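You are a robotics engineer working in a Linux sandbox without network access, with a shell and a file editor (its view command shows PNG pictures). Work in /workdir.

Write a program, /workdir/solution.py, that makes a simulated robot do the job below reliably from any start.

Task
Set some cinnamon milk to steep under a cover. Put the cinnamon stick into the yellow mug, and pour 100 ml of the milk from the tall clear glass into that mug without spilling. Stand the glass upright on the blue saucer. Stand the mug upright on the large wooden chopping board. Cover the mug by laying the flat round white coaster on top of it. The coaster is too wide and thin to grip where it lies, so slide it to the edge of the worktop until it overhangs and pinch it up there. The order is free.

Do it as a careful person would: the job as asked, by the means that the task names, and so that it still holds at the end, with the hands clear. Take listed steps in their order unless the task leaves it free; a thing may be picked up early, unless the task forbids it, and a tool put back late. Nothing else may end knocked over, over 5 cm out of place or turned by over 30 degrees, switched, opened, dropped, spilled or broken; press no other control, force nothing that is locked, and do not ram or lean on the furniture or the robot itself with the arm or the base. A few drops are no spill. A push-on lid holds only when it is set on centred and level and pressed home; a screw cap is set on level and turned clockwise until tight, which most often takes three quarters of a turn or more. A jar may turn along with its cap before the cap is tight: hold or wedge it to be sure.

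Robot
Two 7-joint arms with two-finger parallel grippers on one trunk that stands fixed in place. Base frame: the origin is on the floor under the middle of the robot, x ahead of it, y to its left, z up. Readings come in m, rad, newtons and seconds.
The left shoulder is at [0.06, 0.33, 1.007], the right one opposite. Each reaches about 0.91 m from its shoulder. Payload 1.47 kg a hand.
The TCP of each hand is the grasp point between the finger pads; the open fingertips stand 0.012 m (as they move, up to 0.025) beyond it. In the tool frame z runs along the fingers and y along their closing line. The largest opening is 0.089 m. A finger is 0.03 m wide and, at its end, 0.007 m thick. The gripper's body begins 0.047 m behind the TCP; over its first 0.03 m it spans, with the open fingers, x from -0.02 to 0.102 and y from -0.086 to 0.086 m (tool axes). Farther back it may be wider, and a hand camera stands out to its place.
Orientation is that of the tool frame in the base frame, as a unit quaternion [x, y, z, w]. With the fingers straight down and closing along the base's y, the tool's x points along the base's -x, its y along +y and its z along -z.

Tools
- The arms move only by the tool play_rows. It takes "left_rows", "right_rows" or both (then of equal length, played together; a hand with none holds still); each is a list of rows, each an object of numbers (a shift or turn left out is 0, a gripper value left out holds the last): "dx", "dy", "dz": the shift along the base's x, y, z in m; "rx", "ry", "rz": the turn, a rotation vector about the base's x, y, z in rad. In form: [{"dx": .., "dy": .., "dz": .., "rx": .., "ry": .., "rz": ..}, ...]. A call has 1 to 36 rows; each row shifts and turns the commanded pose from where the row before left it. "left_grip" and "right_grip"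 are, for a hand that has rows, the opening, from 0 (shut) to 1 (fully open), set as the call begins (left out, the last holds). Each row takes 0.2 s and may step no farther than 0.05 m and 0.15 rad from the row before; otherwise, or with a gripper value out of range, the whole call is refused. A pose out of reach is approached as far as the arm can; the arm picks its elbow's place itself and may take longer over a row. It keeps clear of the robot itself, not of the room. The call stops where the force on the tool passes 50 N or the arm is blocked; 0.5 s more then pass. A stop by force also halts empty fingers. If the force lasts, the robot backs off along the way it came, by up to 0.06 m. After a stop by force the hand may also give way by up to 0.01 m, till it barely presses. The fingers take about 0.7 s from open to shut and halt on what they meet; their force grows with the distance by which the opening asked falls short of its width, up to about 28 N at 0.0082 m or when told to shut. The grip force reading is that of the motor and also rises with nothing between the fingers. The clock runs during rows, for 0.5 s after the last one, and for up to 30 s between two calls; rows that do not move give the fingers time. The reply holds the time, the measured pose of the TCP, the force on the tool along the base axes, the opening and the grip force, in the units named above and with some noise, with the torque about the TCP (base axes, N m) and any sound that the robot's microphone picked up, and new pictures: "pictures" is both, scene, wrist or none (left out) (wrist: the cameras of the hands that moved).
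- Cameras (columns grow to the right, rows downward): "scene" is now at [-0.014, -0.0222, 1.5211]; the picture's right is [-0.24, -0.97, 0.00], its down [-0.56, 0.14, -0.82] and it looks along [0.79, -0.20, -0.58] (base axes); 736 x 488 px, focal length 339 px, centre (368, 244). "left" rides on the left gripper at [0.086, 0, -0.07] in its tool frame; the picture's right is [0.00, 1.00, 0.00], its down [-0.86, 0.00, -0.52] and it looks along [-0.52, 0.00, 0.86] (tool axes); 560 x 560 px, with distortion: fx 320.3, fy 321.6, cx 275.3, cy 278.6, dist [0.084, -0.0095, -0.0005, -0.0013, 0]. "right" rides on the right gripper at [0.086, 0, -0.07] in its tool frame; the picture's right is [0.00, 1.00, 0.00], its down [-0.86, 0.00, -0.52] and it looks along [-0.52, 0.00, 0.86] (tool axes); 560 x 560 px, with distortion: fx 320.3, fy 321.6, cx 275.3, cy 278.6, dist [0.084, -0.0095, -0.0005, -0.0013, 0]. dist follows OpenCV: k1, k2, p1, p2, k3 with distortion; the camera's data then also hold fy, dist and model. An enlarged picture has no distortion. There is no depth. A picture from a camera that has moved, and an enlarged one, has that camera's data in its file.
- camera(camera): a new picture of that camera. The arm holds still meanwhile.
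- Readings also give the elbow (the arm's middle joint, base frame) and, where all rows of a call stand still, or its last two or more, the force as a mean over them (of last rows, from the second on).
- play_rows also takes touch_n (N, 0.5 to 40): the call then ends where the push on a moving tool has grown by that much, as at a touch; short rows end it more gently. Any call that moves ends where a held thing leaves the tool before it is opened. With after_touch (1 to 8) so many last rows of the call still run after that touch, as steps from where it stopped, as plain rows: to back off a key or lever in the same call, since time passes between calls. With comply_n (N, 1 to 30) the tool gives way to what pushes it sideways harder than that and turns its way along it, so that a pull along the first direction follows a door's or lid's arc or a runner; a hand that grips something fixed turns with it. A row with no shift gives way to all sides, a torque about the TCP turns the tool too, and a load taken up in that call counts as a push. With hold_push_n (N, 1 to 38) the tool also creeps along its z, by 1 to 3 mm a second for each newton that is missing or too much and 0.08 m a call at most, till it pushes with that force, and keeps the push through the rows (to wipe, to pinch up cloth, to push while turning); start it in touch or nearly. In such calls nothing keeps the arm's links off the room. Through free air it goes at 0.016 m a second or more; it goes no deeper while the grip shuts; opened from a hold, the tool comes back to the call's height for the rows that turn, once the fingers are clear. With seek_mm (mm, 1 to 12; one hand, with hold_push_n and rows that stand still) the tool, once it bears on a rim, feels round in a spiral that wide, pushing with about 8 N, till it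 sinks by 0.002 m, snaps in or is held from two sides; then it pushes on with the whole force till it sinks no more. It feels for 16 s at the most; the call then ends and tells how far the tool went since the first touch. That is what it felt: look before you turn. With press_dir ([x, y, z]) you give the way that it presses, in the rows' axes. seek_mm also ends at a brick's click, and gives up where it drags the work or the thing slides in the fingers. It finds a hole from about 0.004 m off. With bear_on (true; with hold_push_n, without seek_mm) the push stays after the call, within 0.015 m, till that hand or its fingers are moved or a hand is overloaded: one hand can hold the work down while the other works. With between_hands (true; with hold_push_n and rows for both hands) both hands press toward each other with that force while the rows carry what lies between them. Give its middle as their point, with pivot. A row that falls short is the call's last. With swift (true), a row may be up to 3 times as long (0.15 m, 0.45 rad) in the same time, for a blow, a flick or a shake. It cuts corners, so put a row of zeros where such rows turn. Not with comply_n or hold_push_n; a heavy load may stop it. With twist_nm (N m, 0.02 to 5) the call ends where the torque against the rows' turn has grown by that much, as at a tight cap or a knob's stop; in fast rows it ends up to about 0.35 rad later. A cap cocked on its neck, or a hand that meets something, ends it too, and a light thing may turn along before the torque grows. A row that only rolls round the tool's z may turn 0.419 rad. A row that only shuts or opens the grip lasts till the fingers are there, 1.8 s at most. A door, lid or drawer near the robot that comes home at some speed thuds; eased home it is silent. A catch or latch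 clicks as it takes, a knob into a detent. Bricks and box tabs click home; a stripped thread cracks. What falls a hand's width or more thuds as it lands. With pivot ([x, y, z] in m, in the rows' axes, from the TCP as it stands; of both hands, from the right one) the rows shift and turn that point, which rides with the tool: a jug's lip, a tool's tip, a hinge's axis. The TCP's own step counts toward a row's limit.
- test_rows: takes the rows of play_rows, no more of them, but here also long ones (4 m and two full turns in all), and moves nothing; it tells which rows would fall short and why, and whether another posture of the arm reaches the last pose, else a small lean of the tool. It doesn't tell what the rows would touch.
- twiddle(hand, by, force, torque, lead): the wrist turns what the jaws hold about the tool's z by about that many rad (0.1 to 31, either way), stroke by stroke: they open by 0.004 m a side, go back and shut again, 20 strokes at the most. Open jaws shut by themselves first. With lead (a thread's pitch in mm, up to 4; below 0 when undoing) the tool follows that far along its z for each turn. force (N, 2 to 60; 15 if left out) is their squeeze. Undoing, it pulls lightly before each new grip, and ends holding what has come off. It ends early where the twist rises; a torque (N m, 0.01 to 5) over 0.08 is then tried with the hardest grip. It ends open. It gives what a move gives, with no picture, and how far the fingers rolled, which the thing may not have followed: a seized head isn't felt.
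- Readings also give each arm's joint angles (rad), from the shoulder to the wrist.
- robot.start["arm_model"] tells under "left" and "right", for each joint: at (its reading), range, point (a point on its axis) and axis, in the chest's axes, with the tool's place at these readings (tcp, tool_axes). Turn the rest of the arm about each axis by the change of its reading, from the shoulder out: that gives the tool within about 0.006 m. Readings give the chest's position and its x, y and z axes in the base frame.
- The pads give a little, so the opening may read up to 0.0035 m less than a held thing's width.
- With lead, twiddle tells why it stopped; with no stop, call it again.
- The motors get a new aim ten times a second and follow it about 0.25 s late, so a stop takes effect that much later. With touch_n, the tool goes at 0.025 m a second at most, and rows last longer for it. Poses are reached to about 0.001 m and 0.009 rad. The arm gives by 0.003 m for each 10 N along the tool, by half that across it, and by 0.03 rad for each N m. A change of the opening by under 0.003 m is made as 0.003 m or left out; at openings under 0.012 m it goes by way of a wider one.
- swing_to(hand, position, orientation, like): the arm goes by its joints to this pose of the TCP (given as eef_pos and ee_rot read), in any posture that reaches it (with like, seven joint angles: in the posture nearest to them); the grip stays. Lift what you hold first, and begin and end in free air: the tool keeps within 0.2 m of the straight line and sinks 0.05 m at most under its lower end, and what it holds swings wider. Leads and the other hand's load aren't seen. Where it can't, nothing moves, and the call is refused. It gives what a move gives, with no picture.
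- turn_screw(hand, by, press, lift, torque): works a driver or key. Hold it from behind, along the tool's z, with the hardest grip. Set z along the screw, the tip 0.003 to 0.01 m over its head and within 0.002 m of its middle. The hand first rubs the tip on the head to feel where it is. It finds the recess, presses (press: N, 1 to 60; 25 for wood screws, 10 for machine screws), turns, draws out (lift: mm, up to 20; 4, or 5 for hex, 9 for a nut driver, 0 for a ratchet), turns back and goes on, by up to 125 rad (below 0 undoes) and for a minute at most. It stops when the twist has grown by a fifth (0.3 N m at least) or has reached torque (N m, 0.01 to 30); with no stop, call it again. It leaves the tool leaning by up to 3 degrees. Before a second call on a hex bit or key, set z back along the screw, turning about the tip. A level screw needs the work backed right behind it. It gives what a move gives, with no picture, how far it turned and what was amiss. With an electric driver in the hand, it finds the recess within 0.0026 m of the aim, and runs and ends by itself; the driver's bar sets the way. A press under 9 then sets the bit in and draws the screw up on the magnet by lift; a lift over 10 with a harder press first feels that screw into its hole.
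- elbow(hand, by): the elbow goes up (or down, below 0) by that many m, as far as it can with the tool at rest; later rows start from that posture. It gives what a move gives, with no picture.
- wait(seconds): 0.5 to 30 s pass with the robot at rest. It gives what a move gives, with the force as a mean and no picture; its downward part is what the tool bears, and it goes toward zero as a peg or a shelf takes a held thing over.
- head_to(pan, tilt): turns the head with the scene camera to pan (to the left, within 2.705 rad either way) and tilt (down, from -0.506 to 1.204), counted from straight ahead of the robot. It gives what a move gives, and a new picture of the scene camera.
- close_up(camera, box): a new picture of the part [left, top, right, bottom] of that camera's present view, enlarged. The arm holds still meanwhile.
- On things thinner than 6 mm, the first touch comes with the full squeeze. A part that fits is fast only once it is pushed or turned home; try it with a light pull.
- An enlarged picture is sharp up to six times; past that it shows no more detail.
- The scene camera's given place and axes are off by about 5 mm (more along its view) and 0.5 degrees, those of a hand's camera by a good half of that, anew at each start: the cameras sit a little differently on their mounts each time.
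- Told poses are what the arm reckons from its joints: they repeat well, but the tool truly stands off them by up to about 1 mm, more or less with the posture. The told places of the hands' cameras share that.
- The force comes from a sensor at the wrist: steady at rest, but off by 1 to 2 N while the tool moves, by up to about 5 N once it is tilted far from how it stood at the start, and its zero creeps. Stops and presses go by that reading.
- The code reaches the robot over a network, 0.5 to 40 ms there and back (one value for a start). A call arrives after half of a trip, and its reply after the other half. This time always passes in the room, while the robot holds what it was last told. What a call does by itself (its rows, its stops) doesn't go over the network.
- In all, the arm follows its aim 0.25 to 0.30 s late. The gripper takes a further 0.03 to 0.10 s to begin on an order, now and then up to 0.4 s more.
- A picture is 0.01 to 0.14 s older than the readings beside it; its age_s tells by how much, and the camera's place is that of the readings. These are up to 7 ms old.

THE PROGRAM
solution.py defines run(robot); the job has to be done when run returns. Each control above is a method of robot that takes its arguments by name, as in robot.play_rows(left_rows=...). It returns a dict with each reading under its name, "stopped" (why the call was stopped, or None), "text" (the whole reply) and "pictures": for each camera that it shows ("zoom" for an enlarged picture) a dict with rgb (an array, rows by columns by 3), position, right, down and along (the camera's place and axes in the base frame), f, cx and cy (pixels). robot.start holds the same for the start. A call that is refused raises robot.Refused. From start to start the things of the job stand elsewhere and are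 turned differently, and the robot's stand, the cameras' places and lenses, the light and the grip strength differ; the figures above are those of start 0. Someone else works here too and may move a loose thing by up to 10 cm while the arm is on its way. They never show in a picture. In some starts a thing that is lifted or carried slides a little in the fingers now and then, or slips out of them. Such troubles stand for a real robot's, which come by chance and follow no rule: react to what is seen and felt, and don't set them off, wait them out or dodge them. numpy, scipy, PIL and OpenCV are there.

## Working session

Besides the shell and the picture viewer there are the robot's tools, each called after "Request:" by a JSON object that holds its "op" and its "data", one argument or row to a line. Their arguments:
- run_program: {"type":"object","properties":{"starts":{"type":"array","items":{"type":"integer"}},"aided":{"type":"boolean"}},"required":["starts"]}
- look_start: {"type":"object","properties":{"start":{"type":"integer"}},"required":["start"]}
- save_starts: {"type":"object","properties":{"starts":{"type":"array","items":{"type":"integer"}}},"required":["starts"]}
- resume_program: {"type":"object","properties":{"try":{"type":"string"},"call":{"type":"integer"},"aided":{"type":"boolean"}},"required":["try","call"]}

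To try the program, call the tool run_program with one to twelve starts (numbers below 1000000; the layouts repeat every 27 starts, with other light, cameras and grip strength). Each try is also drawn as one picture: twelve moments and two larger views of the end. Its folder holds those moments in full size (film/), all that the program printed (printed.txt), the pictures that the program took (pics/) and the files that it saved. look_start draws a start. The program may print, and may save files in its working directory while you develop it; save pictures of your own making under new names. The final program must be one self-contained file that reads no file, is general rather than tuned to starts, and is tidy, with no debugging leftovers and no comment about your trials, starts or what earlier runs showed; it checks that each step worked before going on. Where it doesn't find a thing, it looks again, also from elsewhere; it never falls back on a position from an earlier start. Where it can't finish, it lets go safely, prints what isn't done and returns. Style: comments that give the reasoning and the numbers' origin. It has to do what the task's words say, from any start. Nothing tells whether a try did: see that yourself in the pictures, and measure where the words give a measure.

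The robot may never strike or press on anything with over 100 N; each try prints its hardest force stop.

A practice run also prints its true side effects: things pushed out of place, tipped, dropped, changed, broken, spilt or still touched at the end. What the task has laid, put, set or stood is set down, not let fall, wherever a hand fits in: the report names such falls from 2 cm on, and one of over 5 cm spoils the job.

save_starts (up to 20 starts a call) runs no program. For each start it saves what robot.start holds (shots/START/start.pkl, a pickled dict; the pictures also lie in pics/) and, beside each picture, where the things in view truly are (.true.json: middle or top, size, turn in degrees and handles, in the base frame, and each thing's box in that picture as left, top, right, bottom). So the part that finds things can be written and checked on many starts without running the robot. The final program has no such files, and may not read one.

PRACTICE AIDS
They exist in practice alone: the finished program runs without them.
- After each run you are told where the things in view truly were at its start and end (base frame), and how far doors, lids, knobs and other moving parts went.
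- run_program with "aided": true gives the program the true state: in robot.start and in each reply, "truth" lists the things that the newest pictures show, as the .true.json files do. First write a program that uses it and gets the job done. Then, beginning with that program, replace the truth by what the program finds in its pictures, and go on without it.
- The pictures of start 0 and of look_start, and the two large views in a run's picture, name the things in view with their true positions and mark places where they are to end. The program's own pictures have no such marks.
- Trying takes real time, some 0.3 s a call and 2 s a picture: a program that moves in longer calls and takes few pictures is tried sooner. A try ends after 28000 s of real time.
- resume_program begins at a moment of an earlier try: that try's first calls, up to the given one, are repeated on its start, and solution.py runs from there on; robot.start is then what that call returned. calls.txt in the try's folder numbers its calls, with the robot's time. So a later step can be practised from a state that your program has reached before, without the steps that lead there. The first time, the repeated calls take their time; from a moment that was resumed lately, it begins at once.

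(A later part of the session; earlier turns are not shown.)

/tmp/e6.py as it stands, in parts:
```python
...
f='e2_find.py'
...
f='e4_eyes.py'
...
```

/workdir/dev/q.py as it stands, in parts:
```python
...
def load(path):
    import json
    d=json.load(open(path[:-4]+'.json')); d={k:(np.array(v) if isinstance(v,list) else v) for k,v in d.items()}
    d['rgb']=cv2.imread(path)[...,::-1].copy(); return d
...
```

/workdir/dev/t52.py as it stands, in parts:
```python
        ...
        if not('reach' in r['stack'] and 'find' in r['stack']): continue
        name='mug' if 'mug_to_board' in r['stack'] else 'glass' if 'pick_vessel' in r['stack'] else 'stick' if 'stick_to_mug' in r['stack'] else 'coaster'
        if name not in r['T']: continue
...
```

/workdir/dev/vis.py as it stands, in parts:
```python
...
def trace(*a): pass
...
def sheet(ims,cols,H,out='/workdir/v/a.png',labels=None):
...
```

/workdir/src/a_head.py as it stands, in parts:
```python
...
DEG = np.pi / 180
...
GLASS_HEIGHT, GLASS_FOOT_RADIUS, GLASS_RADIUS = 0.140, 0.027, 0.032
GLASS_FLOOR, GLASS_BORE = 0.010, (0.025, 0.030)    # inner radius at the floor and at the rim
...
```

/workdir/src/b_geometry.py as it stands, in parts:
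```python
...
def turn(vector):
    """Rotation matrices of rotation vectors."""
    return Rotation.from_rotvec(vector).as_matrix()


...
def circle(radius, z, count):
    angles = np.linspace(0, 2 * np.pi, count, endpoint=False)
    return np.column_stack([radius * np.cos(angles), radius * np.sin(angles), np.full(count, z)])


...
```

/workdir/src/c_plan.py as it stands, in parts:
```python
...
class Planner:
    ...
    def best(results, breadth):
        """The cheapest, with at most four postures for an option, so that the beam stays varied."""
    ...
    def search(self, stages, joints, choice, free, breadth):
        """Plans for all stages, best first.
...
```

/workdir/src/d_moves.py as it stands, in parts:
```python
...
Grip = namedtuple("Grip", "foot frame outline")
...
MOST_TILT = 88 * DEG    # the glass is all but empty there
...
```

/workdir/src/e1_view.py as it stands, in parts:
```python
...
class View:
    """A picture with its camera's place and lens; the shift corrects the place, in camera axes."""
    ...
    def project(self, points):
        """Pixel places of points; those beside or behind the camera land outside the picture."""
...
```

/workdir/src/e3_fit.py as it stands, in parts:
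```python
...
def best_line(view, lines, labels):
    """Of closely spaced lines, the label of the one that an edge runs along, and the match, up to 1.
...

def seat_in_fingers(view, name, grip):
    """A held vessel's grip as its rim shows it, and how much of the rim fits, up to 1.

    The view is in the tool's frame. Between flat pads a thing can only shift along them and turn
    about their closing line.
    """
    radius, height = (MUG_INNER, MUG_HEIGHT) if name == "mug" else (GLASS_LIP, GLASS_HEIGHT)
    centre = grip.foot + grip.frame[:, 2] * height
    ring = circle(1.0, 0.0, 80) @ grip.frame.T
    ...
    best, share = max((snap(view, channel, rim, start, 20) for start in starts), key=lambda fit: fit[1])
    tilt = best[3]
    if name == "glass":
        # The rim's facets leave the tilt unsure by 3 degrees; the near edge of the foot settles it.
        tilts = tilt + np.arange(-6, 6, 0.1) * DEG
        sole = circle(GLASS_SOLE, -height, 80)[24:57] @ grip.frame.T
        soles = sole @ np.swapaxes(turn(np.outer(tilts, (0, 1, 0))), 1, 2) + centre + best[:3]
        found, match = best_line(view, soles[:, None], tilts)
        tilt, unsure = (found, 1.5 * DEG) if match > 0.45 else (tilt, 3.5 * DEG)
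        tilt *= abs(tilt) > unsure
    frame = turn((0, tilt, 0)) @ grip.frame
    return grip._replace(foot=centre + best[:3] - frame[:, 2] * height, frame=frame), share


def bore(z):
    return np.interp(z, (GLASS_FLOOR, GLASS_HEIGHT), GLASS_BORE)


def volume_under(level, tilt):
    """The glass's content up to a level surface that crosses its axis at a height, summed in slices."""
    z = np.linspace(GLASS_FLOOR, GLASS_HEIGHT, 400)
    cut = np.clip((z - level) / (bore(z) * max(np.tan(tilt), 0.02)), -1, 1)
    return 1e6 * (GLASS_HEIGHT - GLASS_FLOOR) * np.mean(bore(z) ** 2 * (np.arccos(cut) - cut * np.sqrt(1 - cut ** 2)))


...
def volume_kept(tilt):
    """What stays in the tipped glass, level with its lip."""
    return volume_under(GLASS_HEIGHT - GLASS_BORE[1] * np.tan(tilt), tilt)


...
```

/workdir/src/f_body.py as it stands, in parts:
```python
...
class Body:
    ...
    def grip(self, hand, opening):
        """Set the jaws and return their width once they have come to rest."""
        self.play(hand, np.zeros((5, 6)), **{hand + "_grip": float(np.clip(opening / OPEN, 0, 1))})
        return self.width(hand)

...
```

View /workdir/v/a.png

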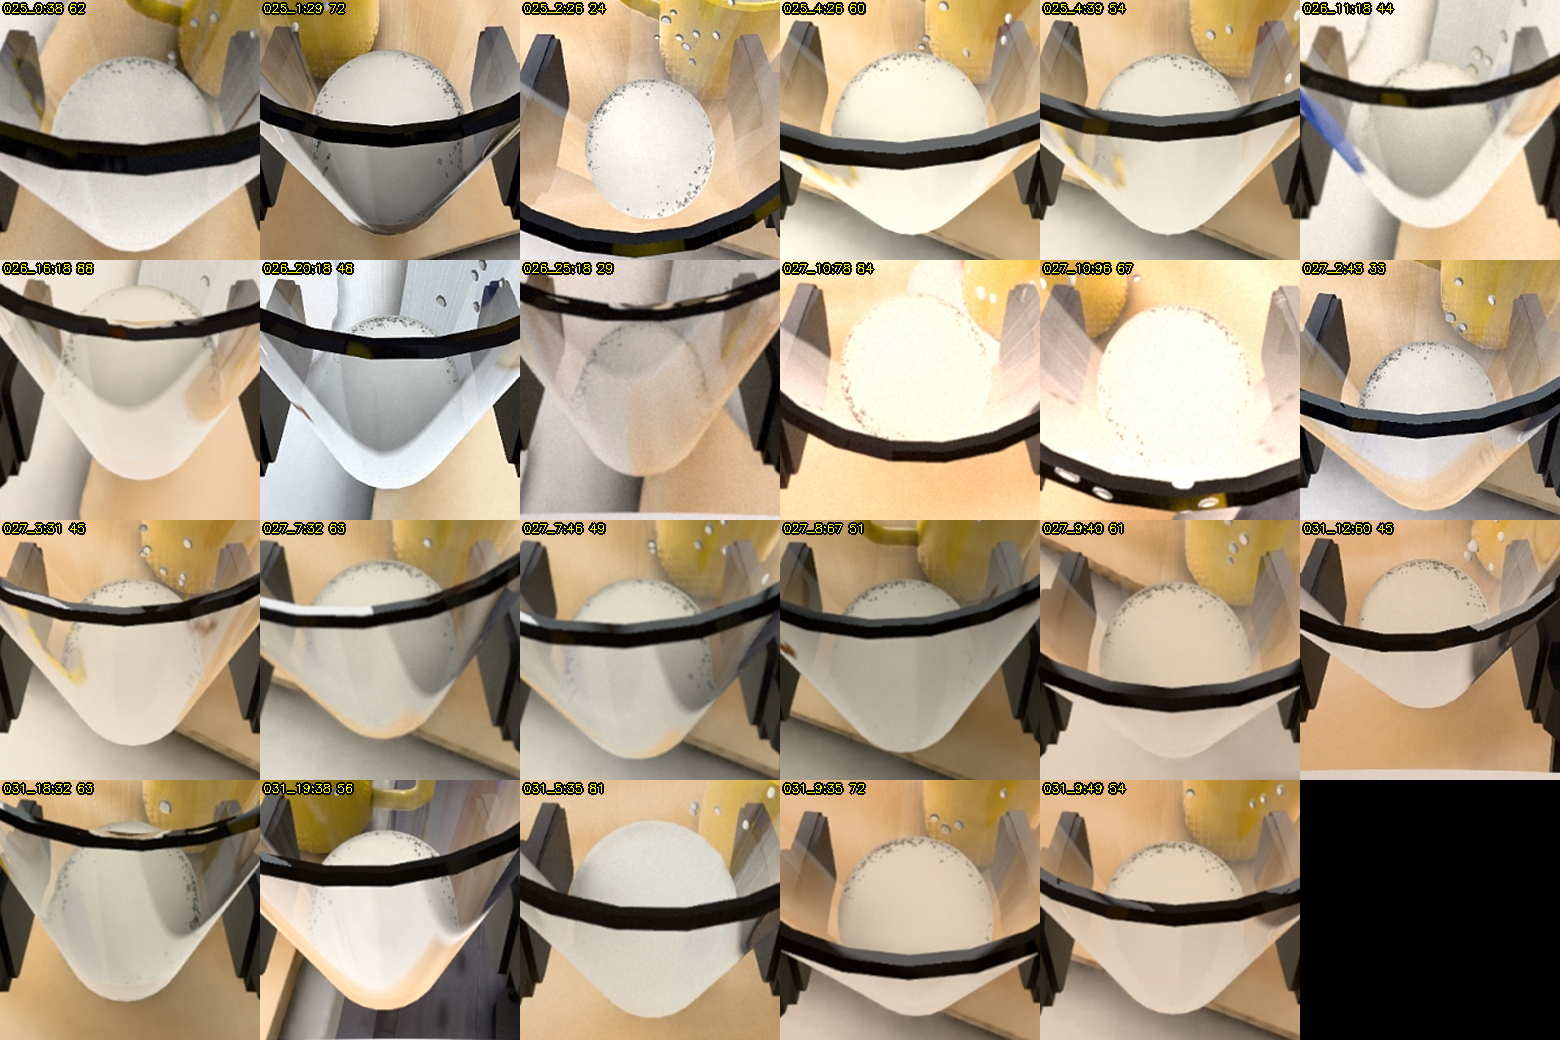

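```bash
cd /workdir/dev; cat > t56.py <<'EOF'
exec(open('vis.py').read())
H=[r for r in pickle.load(open('held.pkl','rb')) if r['knee']]
ims=[]; lab=[]
for r in H[::2][:12]:
    im=cv2.imdecode(r['mounted']['rgb'],1)[60:540,40:520]; ims.append(im); lab.append('%s %.0f'%(r['id'],r['vol'] or 0))
sheet(ims,4,400,labels=lab)
EOF
python t56.py
```

```text
(no output)
```

View /workdir/v/a.png

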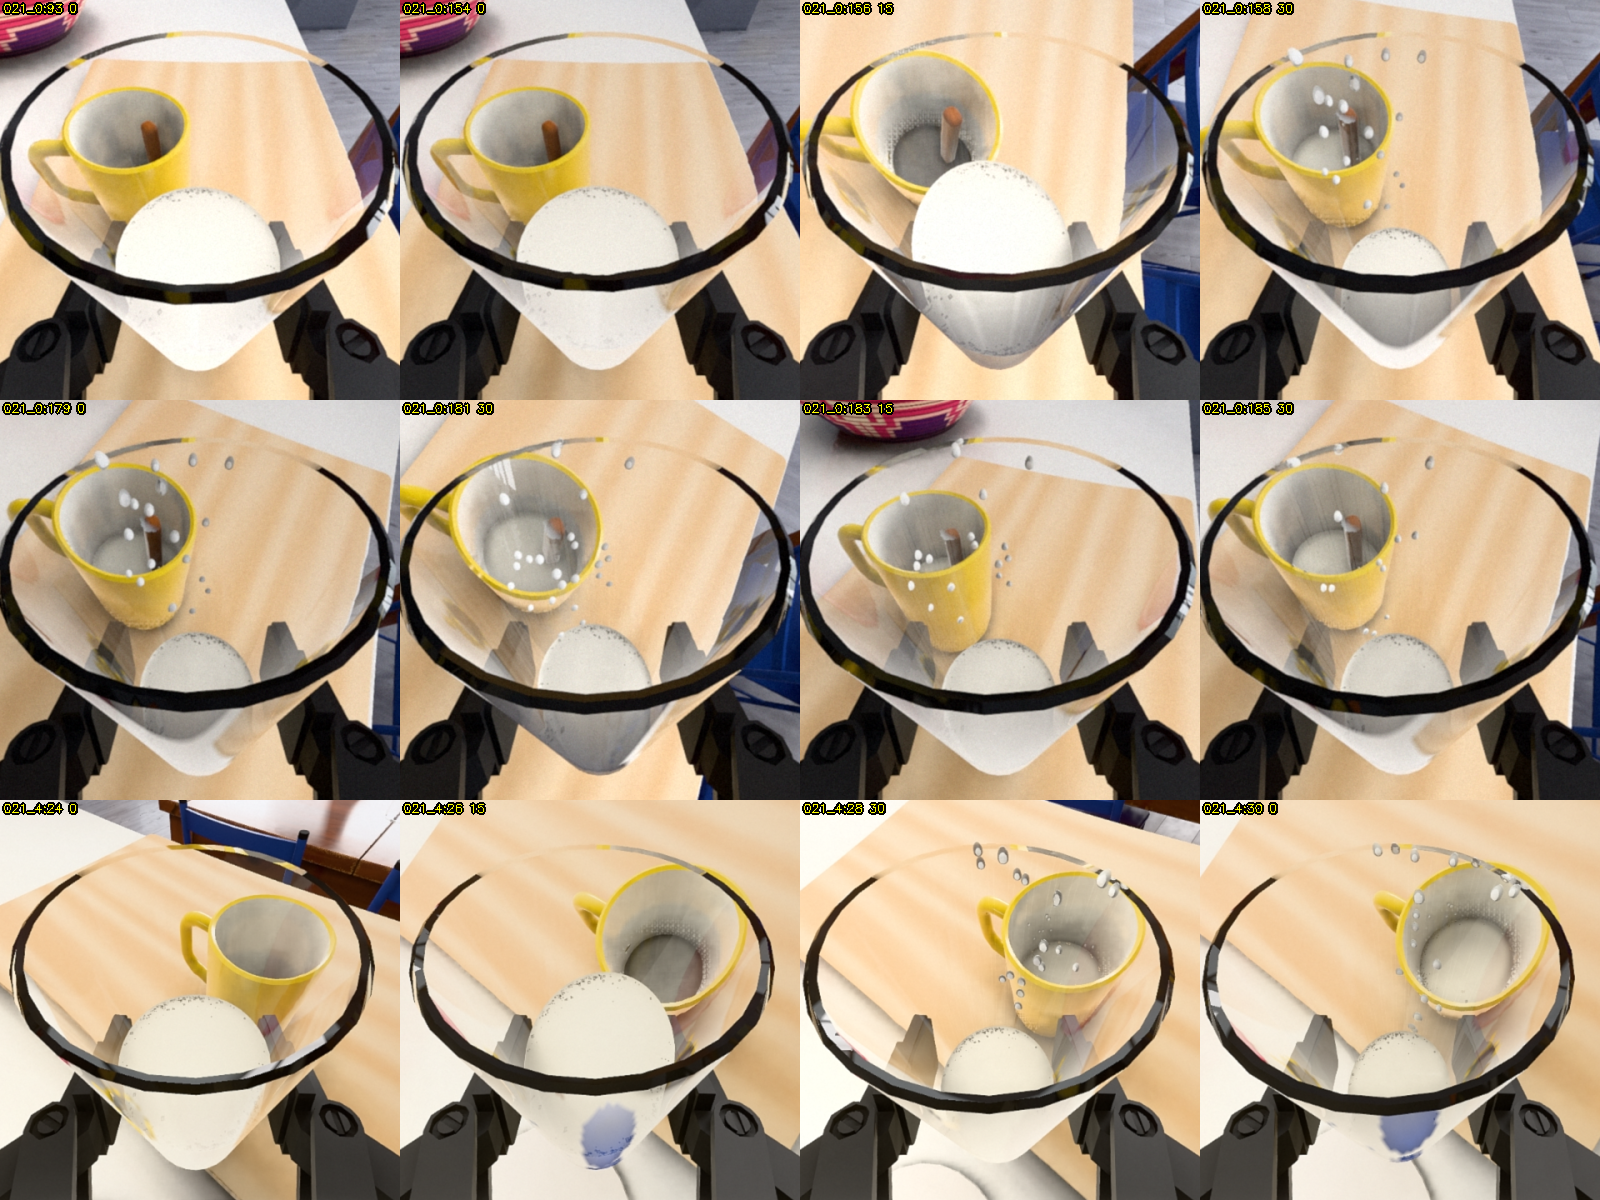

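```bash
cd /workdir/dev; cat > t56.py <<'EOF'
exec(open('vis.py').read())
H=[r for r in pickle.load(open('held.pkl','rb')) if r['knee'] and r['run']>'025']
ims=[]; lab=[]; print(len(H))
for r in H[::2][:12]:
    im=cv2.imdecode(r['mounted']['rgb'],1)[60:540,40:520]; ims.append(im); lab.append('%s %.0f'%(r['id'],r['vol'] or 0))
sheet(ims,4,400,labels=lab)
EOF
python t56.py
```

```text
26
```

View /workdir/v/a.png

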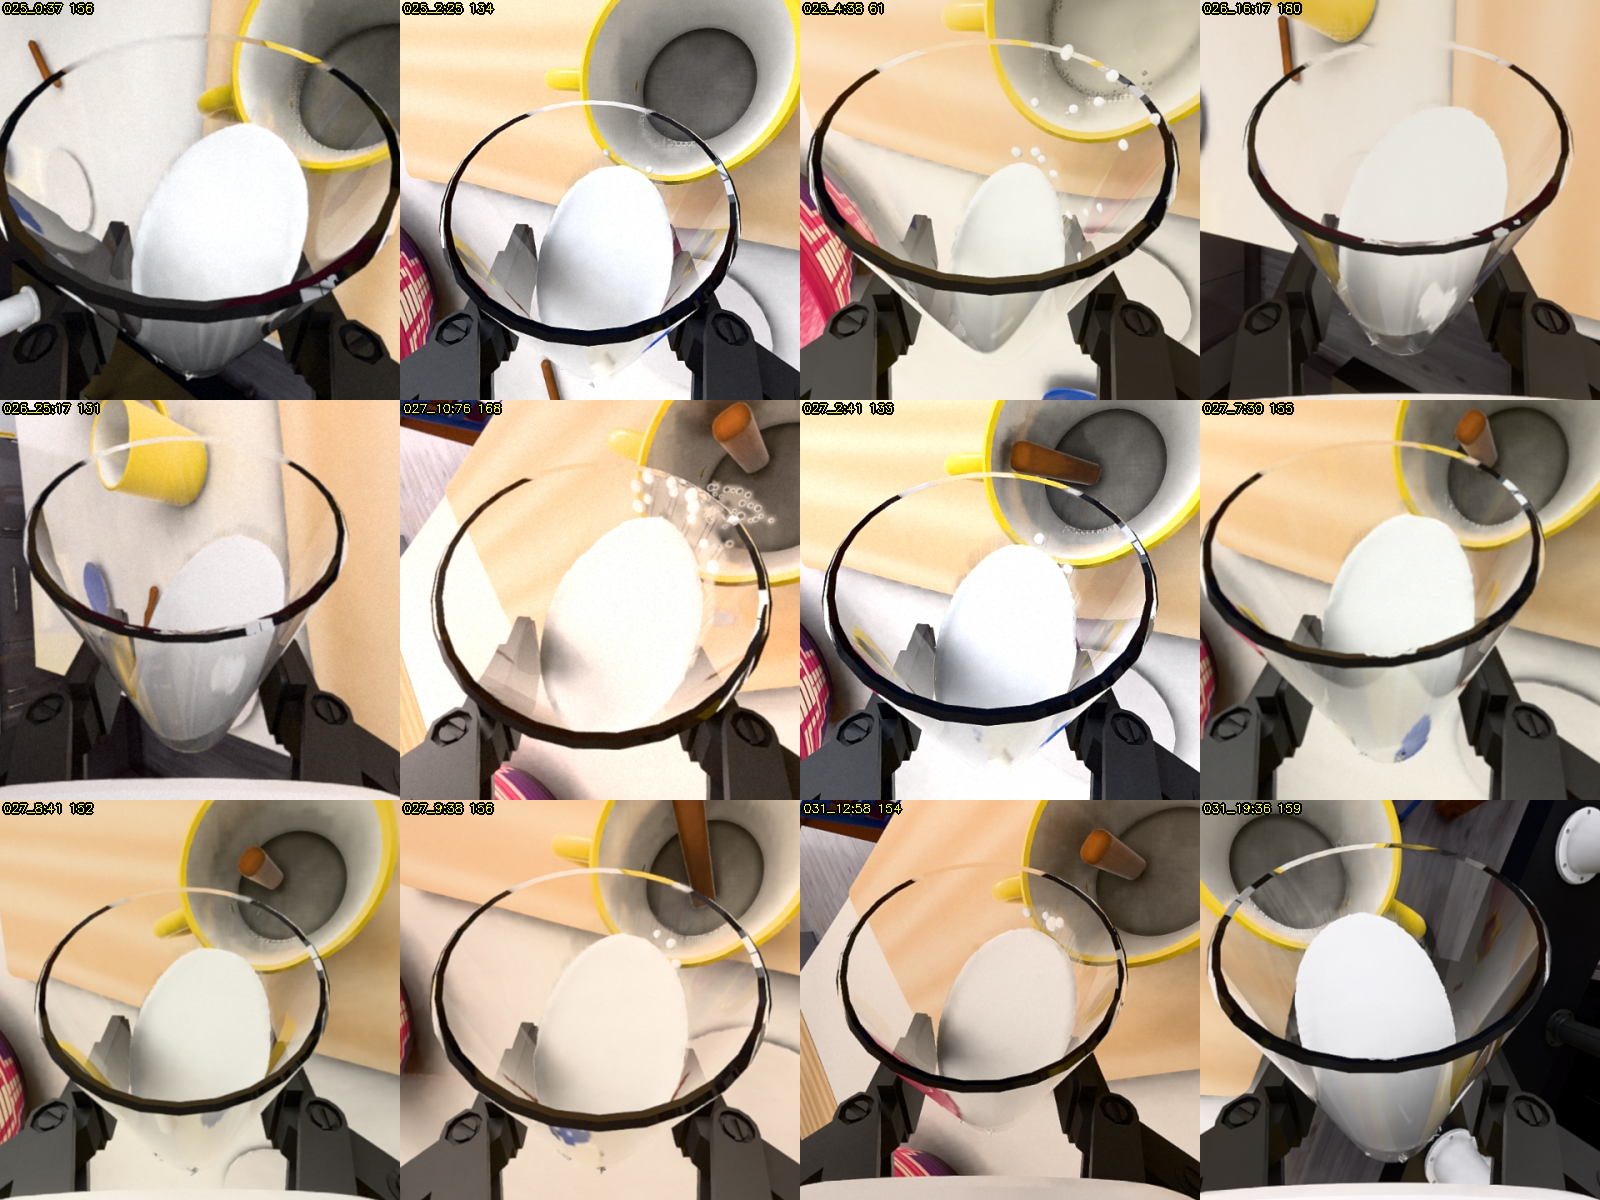

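```bash
cd /workdir/dev; cat > t57.py <<'EOF'
exec(open('vis.py').read())
import re
def level_of(volume,tilt=0.0):
    levels=np.linspace(-0.15,GLASS_HEIGHT,120)
    return float(np.interp(volume,[volume_under(l,tilt) for l in levels],levels))
def tongue(view,grip,up,volume,span=50,draw=None):
    rim=grip.foot+grip.frame[:,2]*GLASS_HEIGHT; axis=np.cross(up,grip.frame[:,2]); tilt=np.arccos(up@grip.frame[:,2]); axis/=np.linalg.norm(axis)
    ds=np.arange(-6,6,0.05)*DEG; phi=np.linspace(-span,span,60).reshape(2,30)*DEG
    lv=np.interp(ds,ds[::24],[level_of(volume,tilt+d) for d in ds[::24]])
    k=(GLASS_BORE[1]-GLASS_BORE[0])/(GLASS_HEIGHT-GLASS_FLOOR); lines=[]
    for d,l in zip(ds,lv):
        zax=turn(axis*d)@grip.frame[:,2]; low=np.cross(axis,zax); t=np.tan(tilt+d)*np.cos(phi)
        r=(GLASS_BORE[0]+k*(l-GLASS_FLOOR))/(1-k*t); z=l+r*t
        lines.append(rim+(z-GLASS_HEIGHT)[...,None]*zax+r[...,None]*(np.cos(phi)[...,None]*low+np.sin(phi)[...,None]*axis))
    lines=np.array(lines); d,m=best_line(view,lines,ds)
    if draw is not None:
        for i,c in((np.argmin(abs(ds)),(255,0,0)),(np.argmin(abs(ds-d)),(0,160,0))):
            for p in view.project(lines[i]).reshape(-1,2)[::2]: cv2.circle(draw,(int(p[0]),int(p[1])),1,c,-1)
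    return d,m,tilt
if __name__=='__main__':
    H=pickle.load(open('held.pkl','rb')); ims=[]; lab=[]; rows=[]
    for i,r in enumerate(H):
        if not r['knee'] or r['run']<'025' or not r['vol']: continue
        h=r['cam']; p=dict(r['mounted']); p['rgb']=cv2.imdecode(p['rgb'],1); near=View(p,r['shifts'][h][1]); near.clear[int(near.centre[1] + near.focal[1] * np.tan(37 * DEG)):] = 0
        g,_=seat_in_fingers(near,'glass',Grip(*r['grip'])); im=p['rgb'].copy()
        d,m,t=tongue(near,g,r['poses'][h][1][2],r['vol'],draw=im)
        nxt=H[i+1]; txt=open('../runs/'+r['run']+'/trace.txt').read().split('PIC %s '%r['id'].split(':')[1])[1]
        mm=re.search(r'tilt (\S+) (\S+) keep (\S+) slant (\S+)',txt)
        if nxt['after'] and nxt['vol'] and mm:
            want,got,keep,slant=map(float,mm.groups())
            # the tilt that the volume left says, less the tilt that the arm had
            lvl=np.interp(nxt['vol'],[volume_kept(x) for x in np.linspace(MOST_TILT,0,177)],np.linspace(MOST_TILT,0,177))/DEG
            print(r['id'],'V %.0f tilt %.1f tongue %+.2f match %.2f | left %.1f  level-tilt minus arm %+.2f slant %.0f'%(r['vol'],t/DEG,d/DEG,m,nxt['vol'],lvl-got,slant)); rows.append((d/DEG,lvl-got))
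        ims.append(im[60:460,80:480]); lab.append(r['id'])
    rows=np.array(rows); print(np.corrcoef(rows.T)[0,1],rows.std(0),(rows[:,1]-rows[:,0]).std(),(rows[:,1]-rows[:,0]).mean())
    sheet(ims[:24],6,266,labels=lab)
EOF
python t57.py
```

```text
025_0:37 V 156 tilt 55.6 tongue -5.57 match 0.34 | left 61.7  level-tilt minus arm -1.22 slant -45
025_1:28 V 167 tilt 53.8 tongue -4.36 match 0.30 | left 72.4  level-tilt minus arm -1.11 slant 28
025_2:25 V 134 tilt 59.1 tongue -5.56 match 0.42 | left 24.2  level-tilt minus arm +0.95 slant -28
025_4:25 V 149 tilt 56.7 tongue -5.62 match 0.32 | left 60.5  level-tilt minus arm -1.95 slant -28
025_4:38 V 61 tilt 68.4 tongue -3.29 match 0.39 | left 54.2  level-tilt minus arm -0.71 slant -28
026_11:17 V 141 tilt 57.8 tongue -2.32 match 0.07 | left 43.7  level-tilt minus arm -0.85 slant -45
026_16:17 V 180 tilt 51.3 tongue -5.55 match 0.12 | left 88.1  level-tilt minus arm -1.61 slant -45
026_20:17 V 150 tilt 56.7 tongue -5.38 match 0.21 | left 47.8  level-tilt minus arm -0.39 slant -45
026_25:17 V 131 tilt 59.3 tongue -0.54 match 0.21 | left 29.0  level-tilt minus arm -0.18 slant -58
027_10:76 V 168 tilt 54.1 tongue +0.22 match 0.27 | left 83.9  level-tilt minus arm -2.84 slant -45
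027_10:94 V 84 tilt 65.7 tongue -1.72 match 0.20 | left 67.2  level-tilt minus arm -0.80 slant 45
027_2:41 V 133 tilt 59.3 tongue -1.90 match 0.30 | left 33.3  level-tilt minus arm -0.48 slant -28
027_3:29 V 142 tilt 58.5 tongue -5.59 match 0.37 | left 44.6  level-tilt minus arm -1.22 slant -28
027_7:30 V 155 tilt 56.4 tongue -5.58 match 0.58 | left 63.0  level-tilt minus arm -2.30 slant -28
027_7:44 V 64 tilt 68.1 tongue -3.08 match 0.29 | left 49.0  level-tilt minus arm -0.26 slant -28
027_8:65 V 149 tilt 57.3 tongue -4.40 match 0.37 | left 50.7  level-tilt minus arm -0.63 slant -28
027_9:38 V 156 tilt 56.0 tongue -1.42 match 0.25 | left 61.3  level-tilt minus arm -1.68 slant -28
031_12:58 V 154 tilt 56.8 tongue +4.44 match 0.28 | left 45.4  level-tilt minus arm +0.07 slant -45
031_18:30 V 173 tilt 53.5 tongue -2.25 match 0.60 | left 63.4  level-tilt minus arm +0.10 slant -28
031_19:36 V 159 tilt 55.7 tongue -5.10 match 0.33 | left 56.5  level-tilt minus arm -0.85 slant 28
031_5:33 V 185 tilt 50.8 tongue +1.26 match 0.37 | left 81.0  level-tilt minus arm -1.20 slant -45
031_9:33 V 156 tilt 56.1 tongue -4.33 match 0.40 | left 71.8  level-tilt minus arm -3.13 slant -28
031_9:47 V 71 tilt 67.3 tongue -5.57 match 0.21 | left 54.0  level-tilt minus arm -0.48 slant -28
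0.11832535629319246 [2.6193 0.934 ] 2.6747609399470313 2.1930372844793093
```

View /workdir/v/a.png

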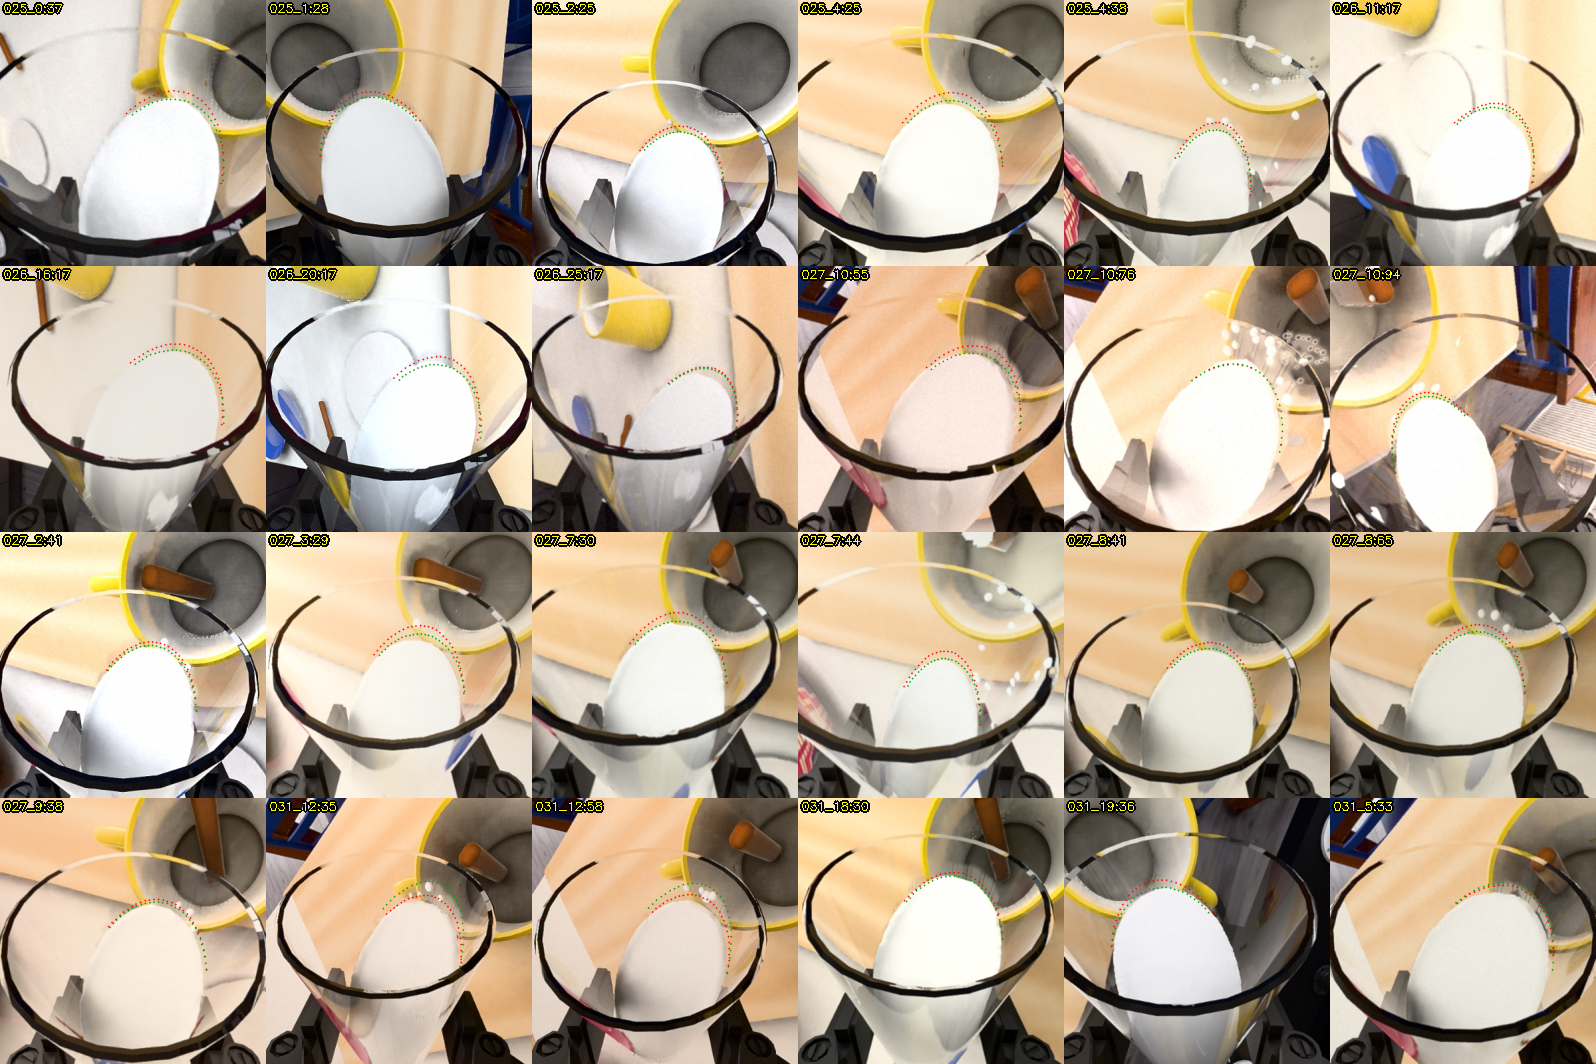

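```bash
cd /workdir/dev; cat > t58.py <<'EOF'
exec(open('vis.py').read())
import re
src=open('../src/e3_fit.py').read()
a=src.index('def seat_in_fingers'); b=src.index('def bore')
exec(src[a:b].replace('tilt *= abs(tilt) > unsure','INFO.append((found,match,best[3]))').replace("tilt, unsure = (found, 1.5 * DEG) if match > 0.45 else (tilt, 3.5 * DEG)","tilt=found"))
INFO=[]
H=[r for r in pickle.load(open('held.pkl','rb')) if r['run']>'025']; line=''
for i,r in enumerate(H):
    h=r['cam']; p=dict(r['mounted']); p['rgb']=cv2.imdecode(p['rgb'],1); near=View(p,r['shifts'][h][1]); near.clear[int(near.centre[1] + near.focal[1] * np.tan(37 * DEG)):] = 0
    g0=Grip(*r['grip']); g,sh=seat_in_fingers(near,'glass',g0); f,m,b=INFO[-1]
    first=r['stack'][-4:].count('pick_vessel') and 'secure' not in r['stack']
    if first: print(line); line=r['id']+' '; base=r['poses'][h][1][2]
    ax=g.frame[:,2]; t=np.arctan2(np.cross(base,ax)[1],base@ax)/DEG; rim=g.foot+ax*GLASS_HEIGHT
    if first: rim0=rim
    line+=' %s%+.1f(%.1f|%.0f)'%('K' if r['knee'] else '',t,m,1000*np.linalg.norm(rim-rim0))
    if r['knee'] and H[i+1]['after'] and H[i+1]['vol']:
        txt=open('../runs/'+r['run']+'/trace.txt').read().split('PIC %s '%r['id'].split(':')[1])[1]
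        want,got,keep,slant=map(float,re.search(r'tilt (\S+) (\S+) keep (\S+) slant (\S+)',txt).groups())
        lvl=np.interp(H[i+1]['vol'],[volume_kept(x) for x in np.linspace(MOST_TILT,0,177)],np.linspace(MOST_TILT,0,177))/DEG
        line+=' [[%+.1f s%.0f]]'%(lvl-got,slant)
print(line)
EOF
python t58.py | grep '\[\['
```

```text
025_0:31  -0.2(0.5|0) -0.2(0.5|0) -0.2(0.6|0) K+0.7(0.5|0) [[-1.2 s-45]] -0.1(0.5|0) -0.1(0.5|0)
025_1:24  +0.2(0.7|0) +0.2(0.6|0) +0.9(0.7|0) K+1.0(0.5|0) [[-1.1 s28]] +1.4(0.7|1) +0.6(0.5|2)
025_2:21  -0.2(0.5|0) -0.1(0.5|0) -0.4(0.4|8) K-3.5(0.2|8) [[+0.9 s-28]] +6.2(0.5|8) +1.3(0.3|8)
025_4:21  -0.1(0.7|0) +0.0(0.6|0) -0.0(0.7|0) K+1.8(0.1|2) [[-2.0 s-28]] +2.0(0.4|2) +1.9(0.4|2)
025_4:34  -1.0(0.6|0) -0.0(0.6|0) +0.1(0.6|0) K+6.6(0.4|0) [[-0.7 s-28]] +0.9(0.6|1) +0.9(0.6|1) +1.0(0.6|1) +0.9(0.7|1)
026_11:14  -0.1(0.5|0) +0.2(0.4|0) +0.0(0.7|1) K-0.1(0.7|1) [[-0.8 s-45]] +0.1(0.7|1) -0.0(0.6|1)
026_16:14  -0.7(0.6|0) +0.0(0.5|0) +0.6(0.5|0) K+0.4(0.6|0) [[-1.6 s-45]] +0.8(0.5|1) +0.3(0.5|1)
026_20:14  -0.7(0.5|0) -0.2(0.5|0) +0.1(0.6|0) K+0.2(0.5|0) [[-0.4 s-45]] +0.2(0.6|0) +0.2(0.7|0)
026_25:14  +0.0(0.6|0) +0.3(0.6|0) +0.3(0.5|0) K+0.5(0.5|1) [[-0.2 s-58]] +0.4(0.4|1) +0.3(0.6|1)
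027_10:72  +0.3(0.3|0) +1.2(0.3|0) +1.4(0.3|0) K+1.7(0.4|2) [[-2.8 s-45]] +2.2(0.3|8) +0.6(0.4|8) +0.8(0.4|8) +0.6(0.4|8)
027_10:90  +0.6(0.6|0) +0.6(0.5|0) -2.1(0.3|0) K+0.8(0.4|0) [[-0.8 s45]] -3.1(0.3|0) +0.7(0.5|0)
027_2:37  -0.3(0.5|0) +0.1(0.5|0) -0.1(0.4|1) K+1.2(0.1|1) [[-0.5 s-28]] -0.0(0.4|1) -0.1(0.6|1) -0.1(0.6|1)
027_3:25  -0.6(0.7|0) +0.4(0.7|0) +0.1(0.7|1) K+0.1(0.2|1) [[-1.2 s-28]] +0.4(0.7|1) +0.2(0.6|1) -0.1(0.6|1) +0.2(0.6|1)
027_7:26  -0.6(0.6|0) +0.4(0.4|0) +0.1(0.7|1) K-0.1(0.6|1) [[-2.3 s-28]] +2.1(0.6|2) +1.9(0.5|2)
027_7:40  -0.7(0.7|0) -0.0(0.7|0) +0.1(0.4|1) K+3.8(0.2|1) [[-0.3 s-28]] +0.3(0.4|1) -0.1(0.7|8)
027_8:59  -0.6(0.7|0) -0.1(0.7|0) -0.1(0.7|0) K+7.0(0.3|0) [[-0.6 s-28]] +0.1(0.7|0) +0.2(0.7|0)
027_9:34  -0.1(0.6|0) +0.6(0.6|0) +0.7(0.4|0) K+8.0(0.3|0) [[-1.7 s-28]] +7.3(0.3|1) +1.3(0.5|1)
031_12:54  +0.3(0.7|0) +0.3(0.7|0) +0.3(0.7|0) K+1.2(0.3|0) [[+0.1 s-45]] +0.3(0.7|0) -0.9(0.6|5)
031_18:26  -0.9(0.6|0) +0.4(0.5|0) +0.3(0.6|0) K+0.4(0.4|0) [[+0.1 s-28]] +0.4(0.6|0) +0.1(0.6|0)
031_19:32  -0.6(0.8|0) +0.2(0.8|0) +0.1(0.7|0) K+0.1(0.7|0) [[-0.8 s28]] +0.4(0.7|0) +0.3(0.7|0)
031_5:29  +0.1(0.6|0) +0.2(0.6|0) +0.2(0.6|0) K+0.8(0.3|1) [[-1.2 s-45]] +0.7(0.6|1) +15.5(0.1|10) +15.3(0.0|9) -0.0(0.6|25)
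031_9:29  -0.2(0.6|0) +0.7(0.6|0) +0.7(0.6|0) K+1.1(0.2|1) [[-3.1 s-28]] +2.1(0.3|1) +6.8(0.4|1)
031_9:43  -0.3(0.7|0) +0.5(0.7|0) +0.6(0.7|0) K+0.6(0.2|0) [[-0.5 s-28]] +0.8(0.6|0) +0.7(0.7|0)
```

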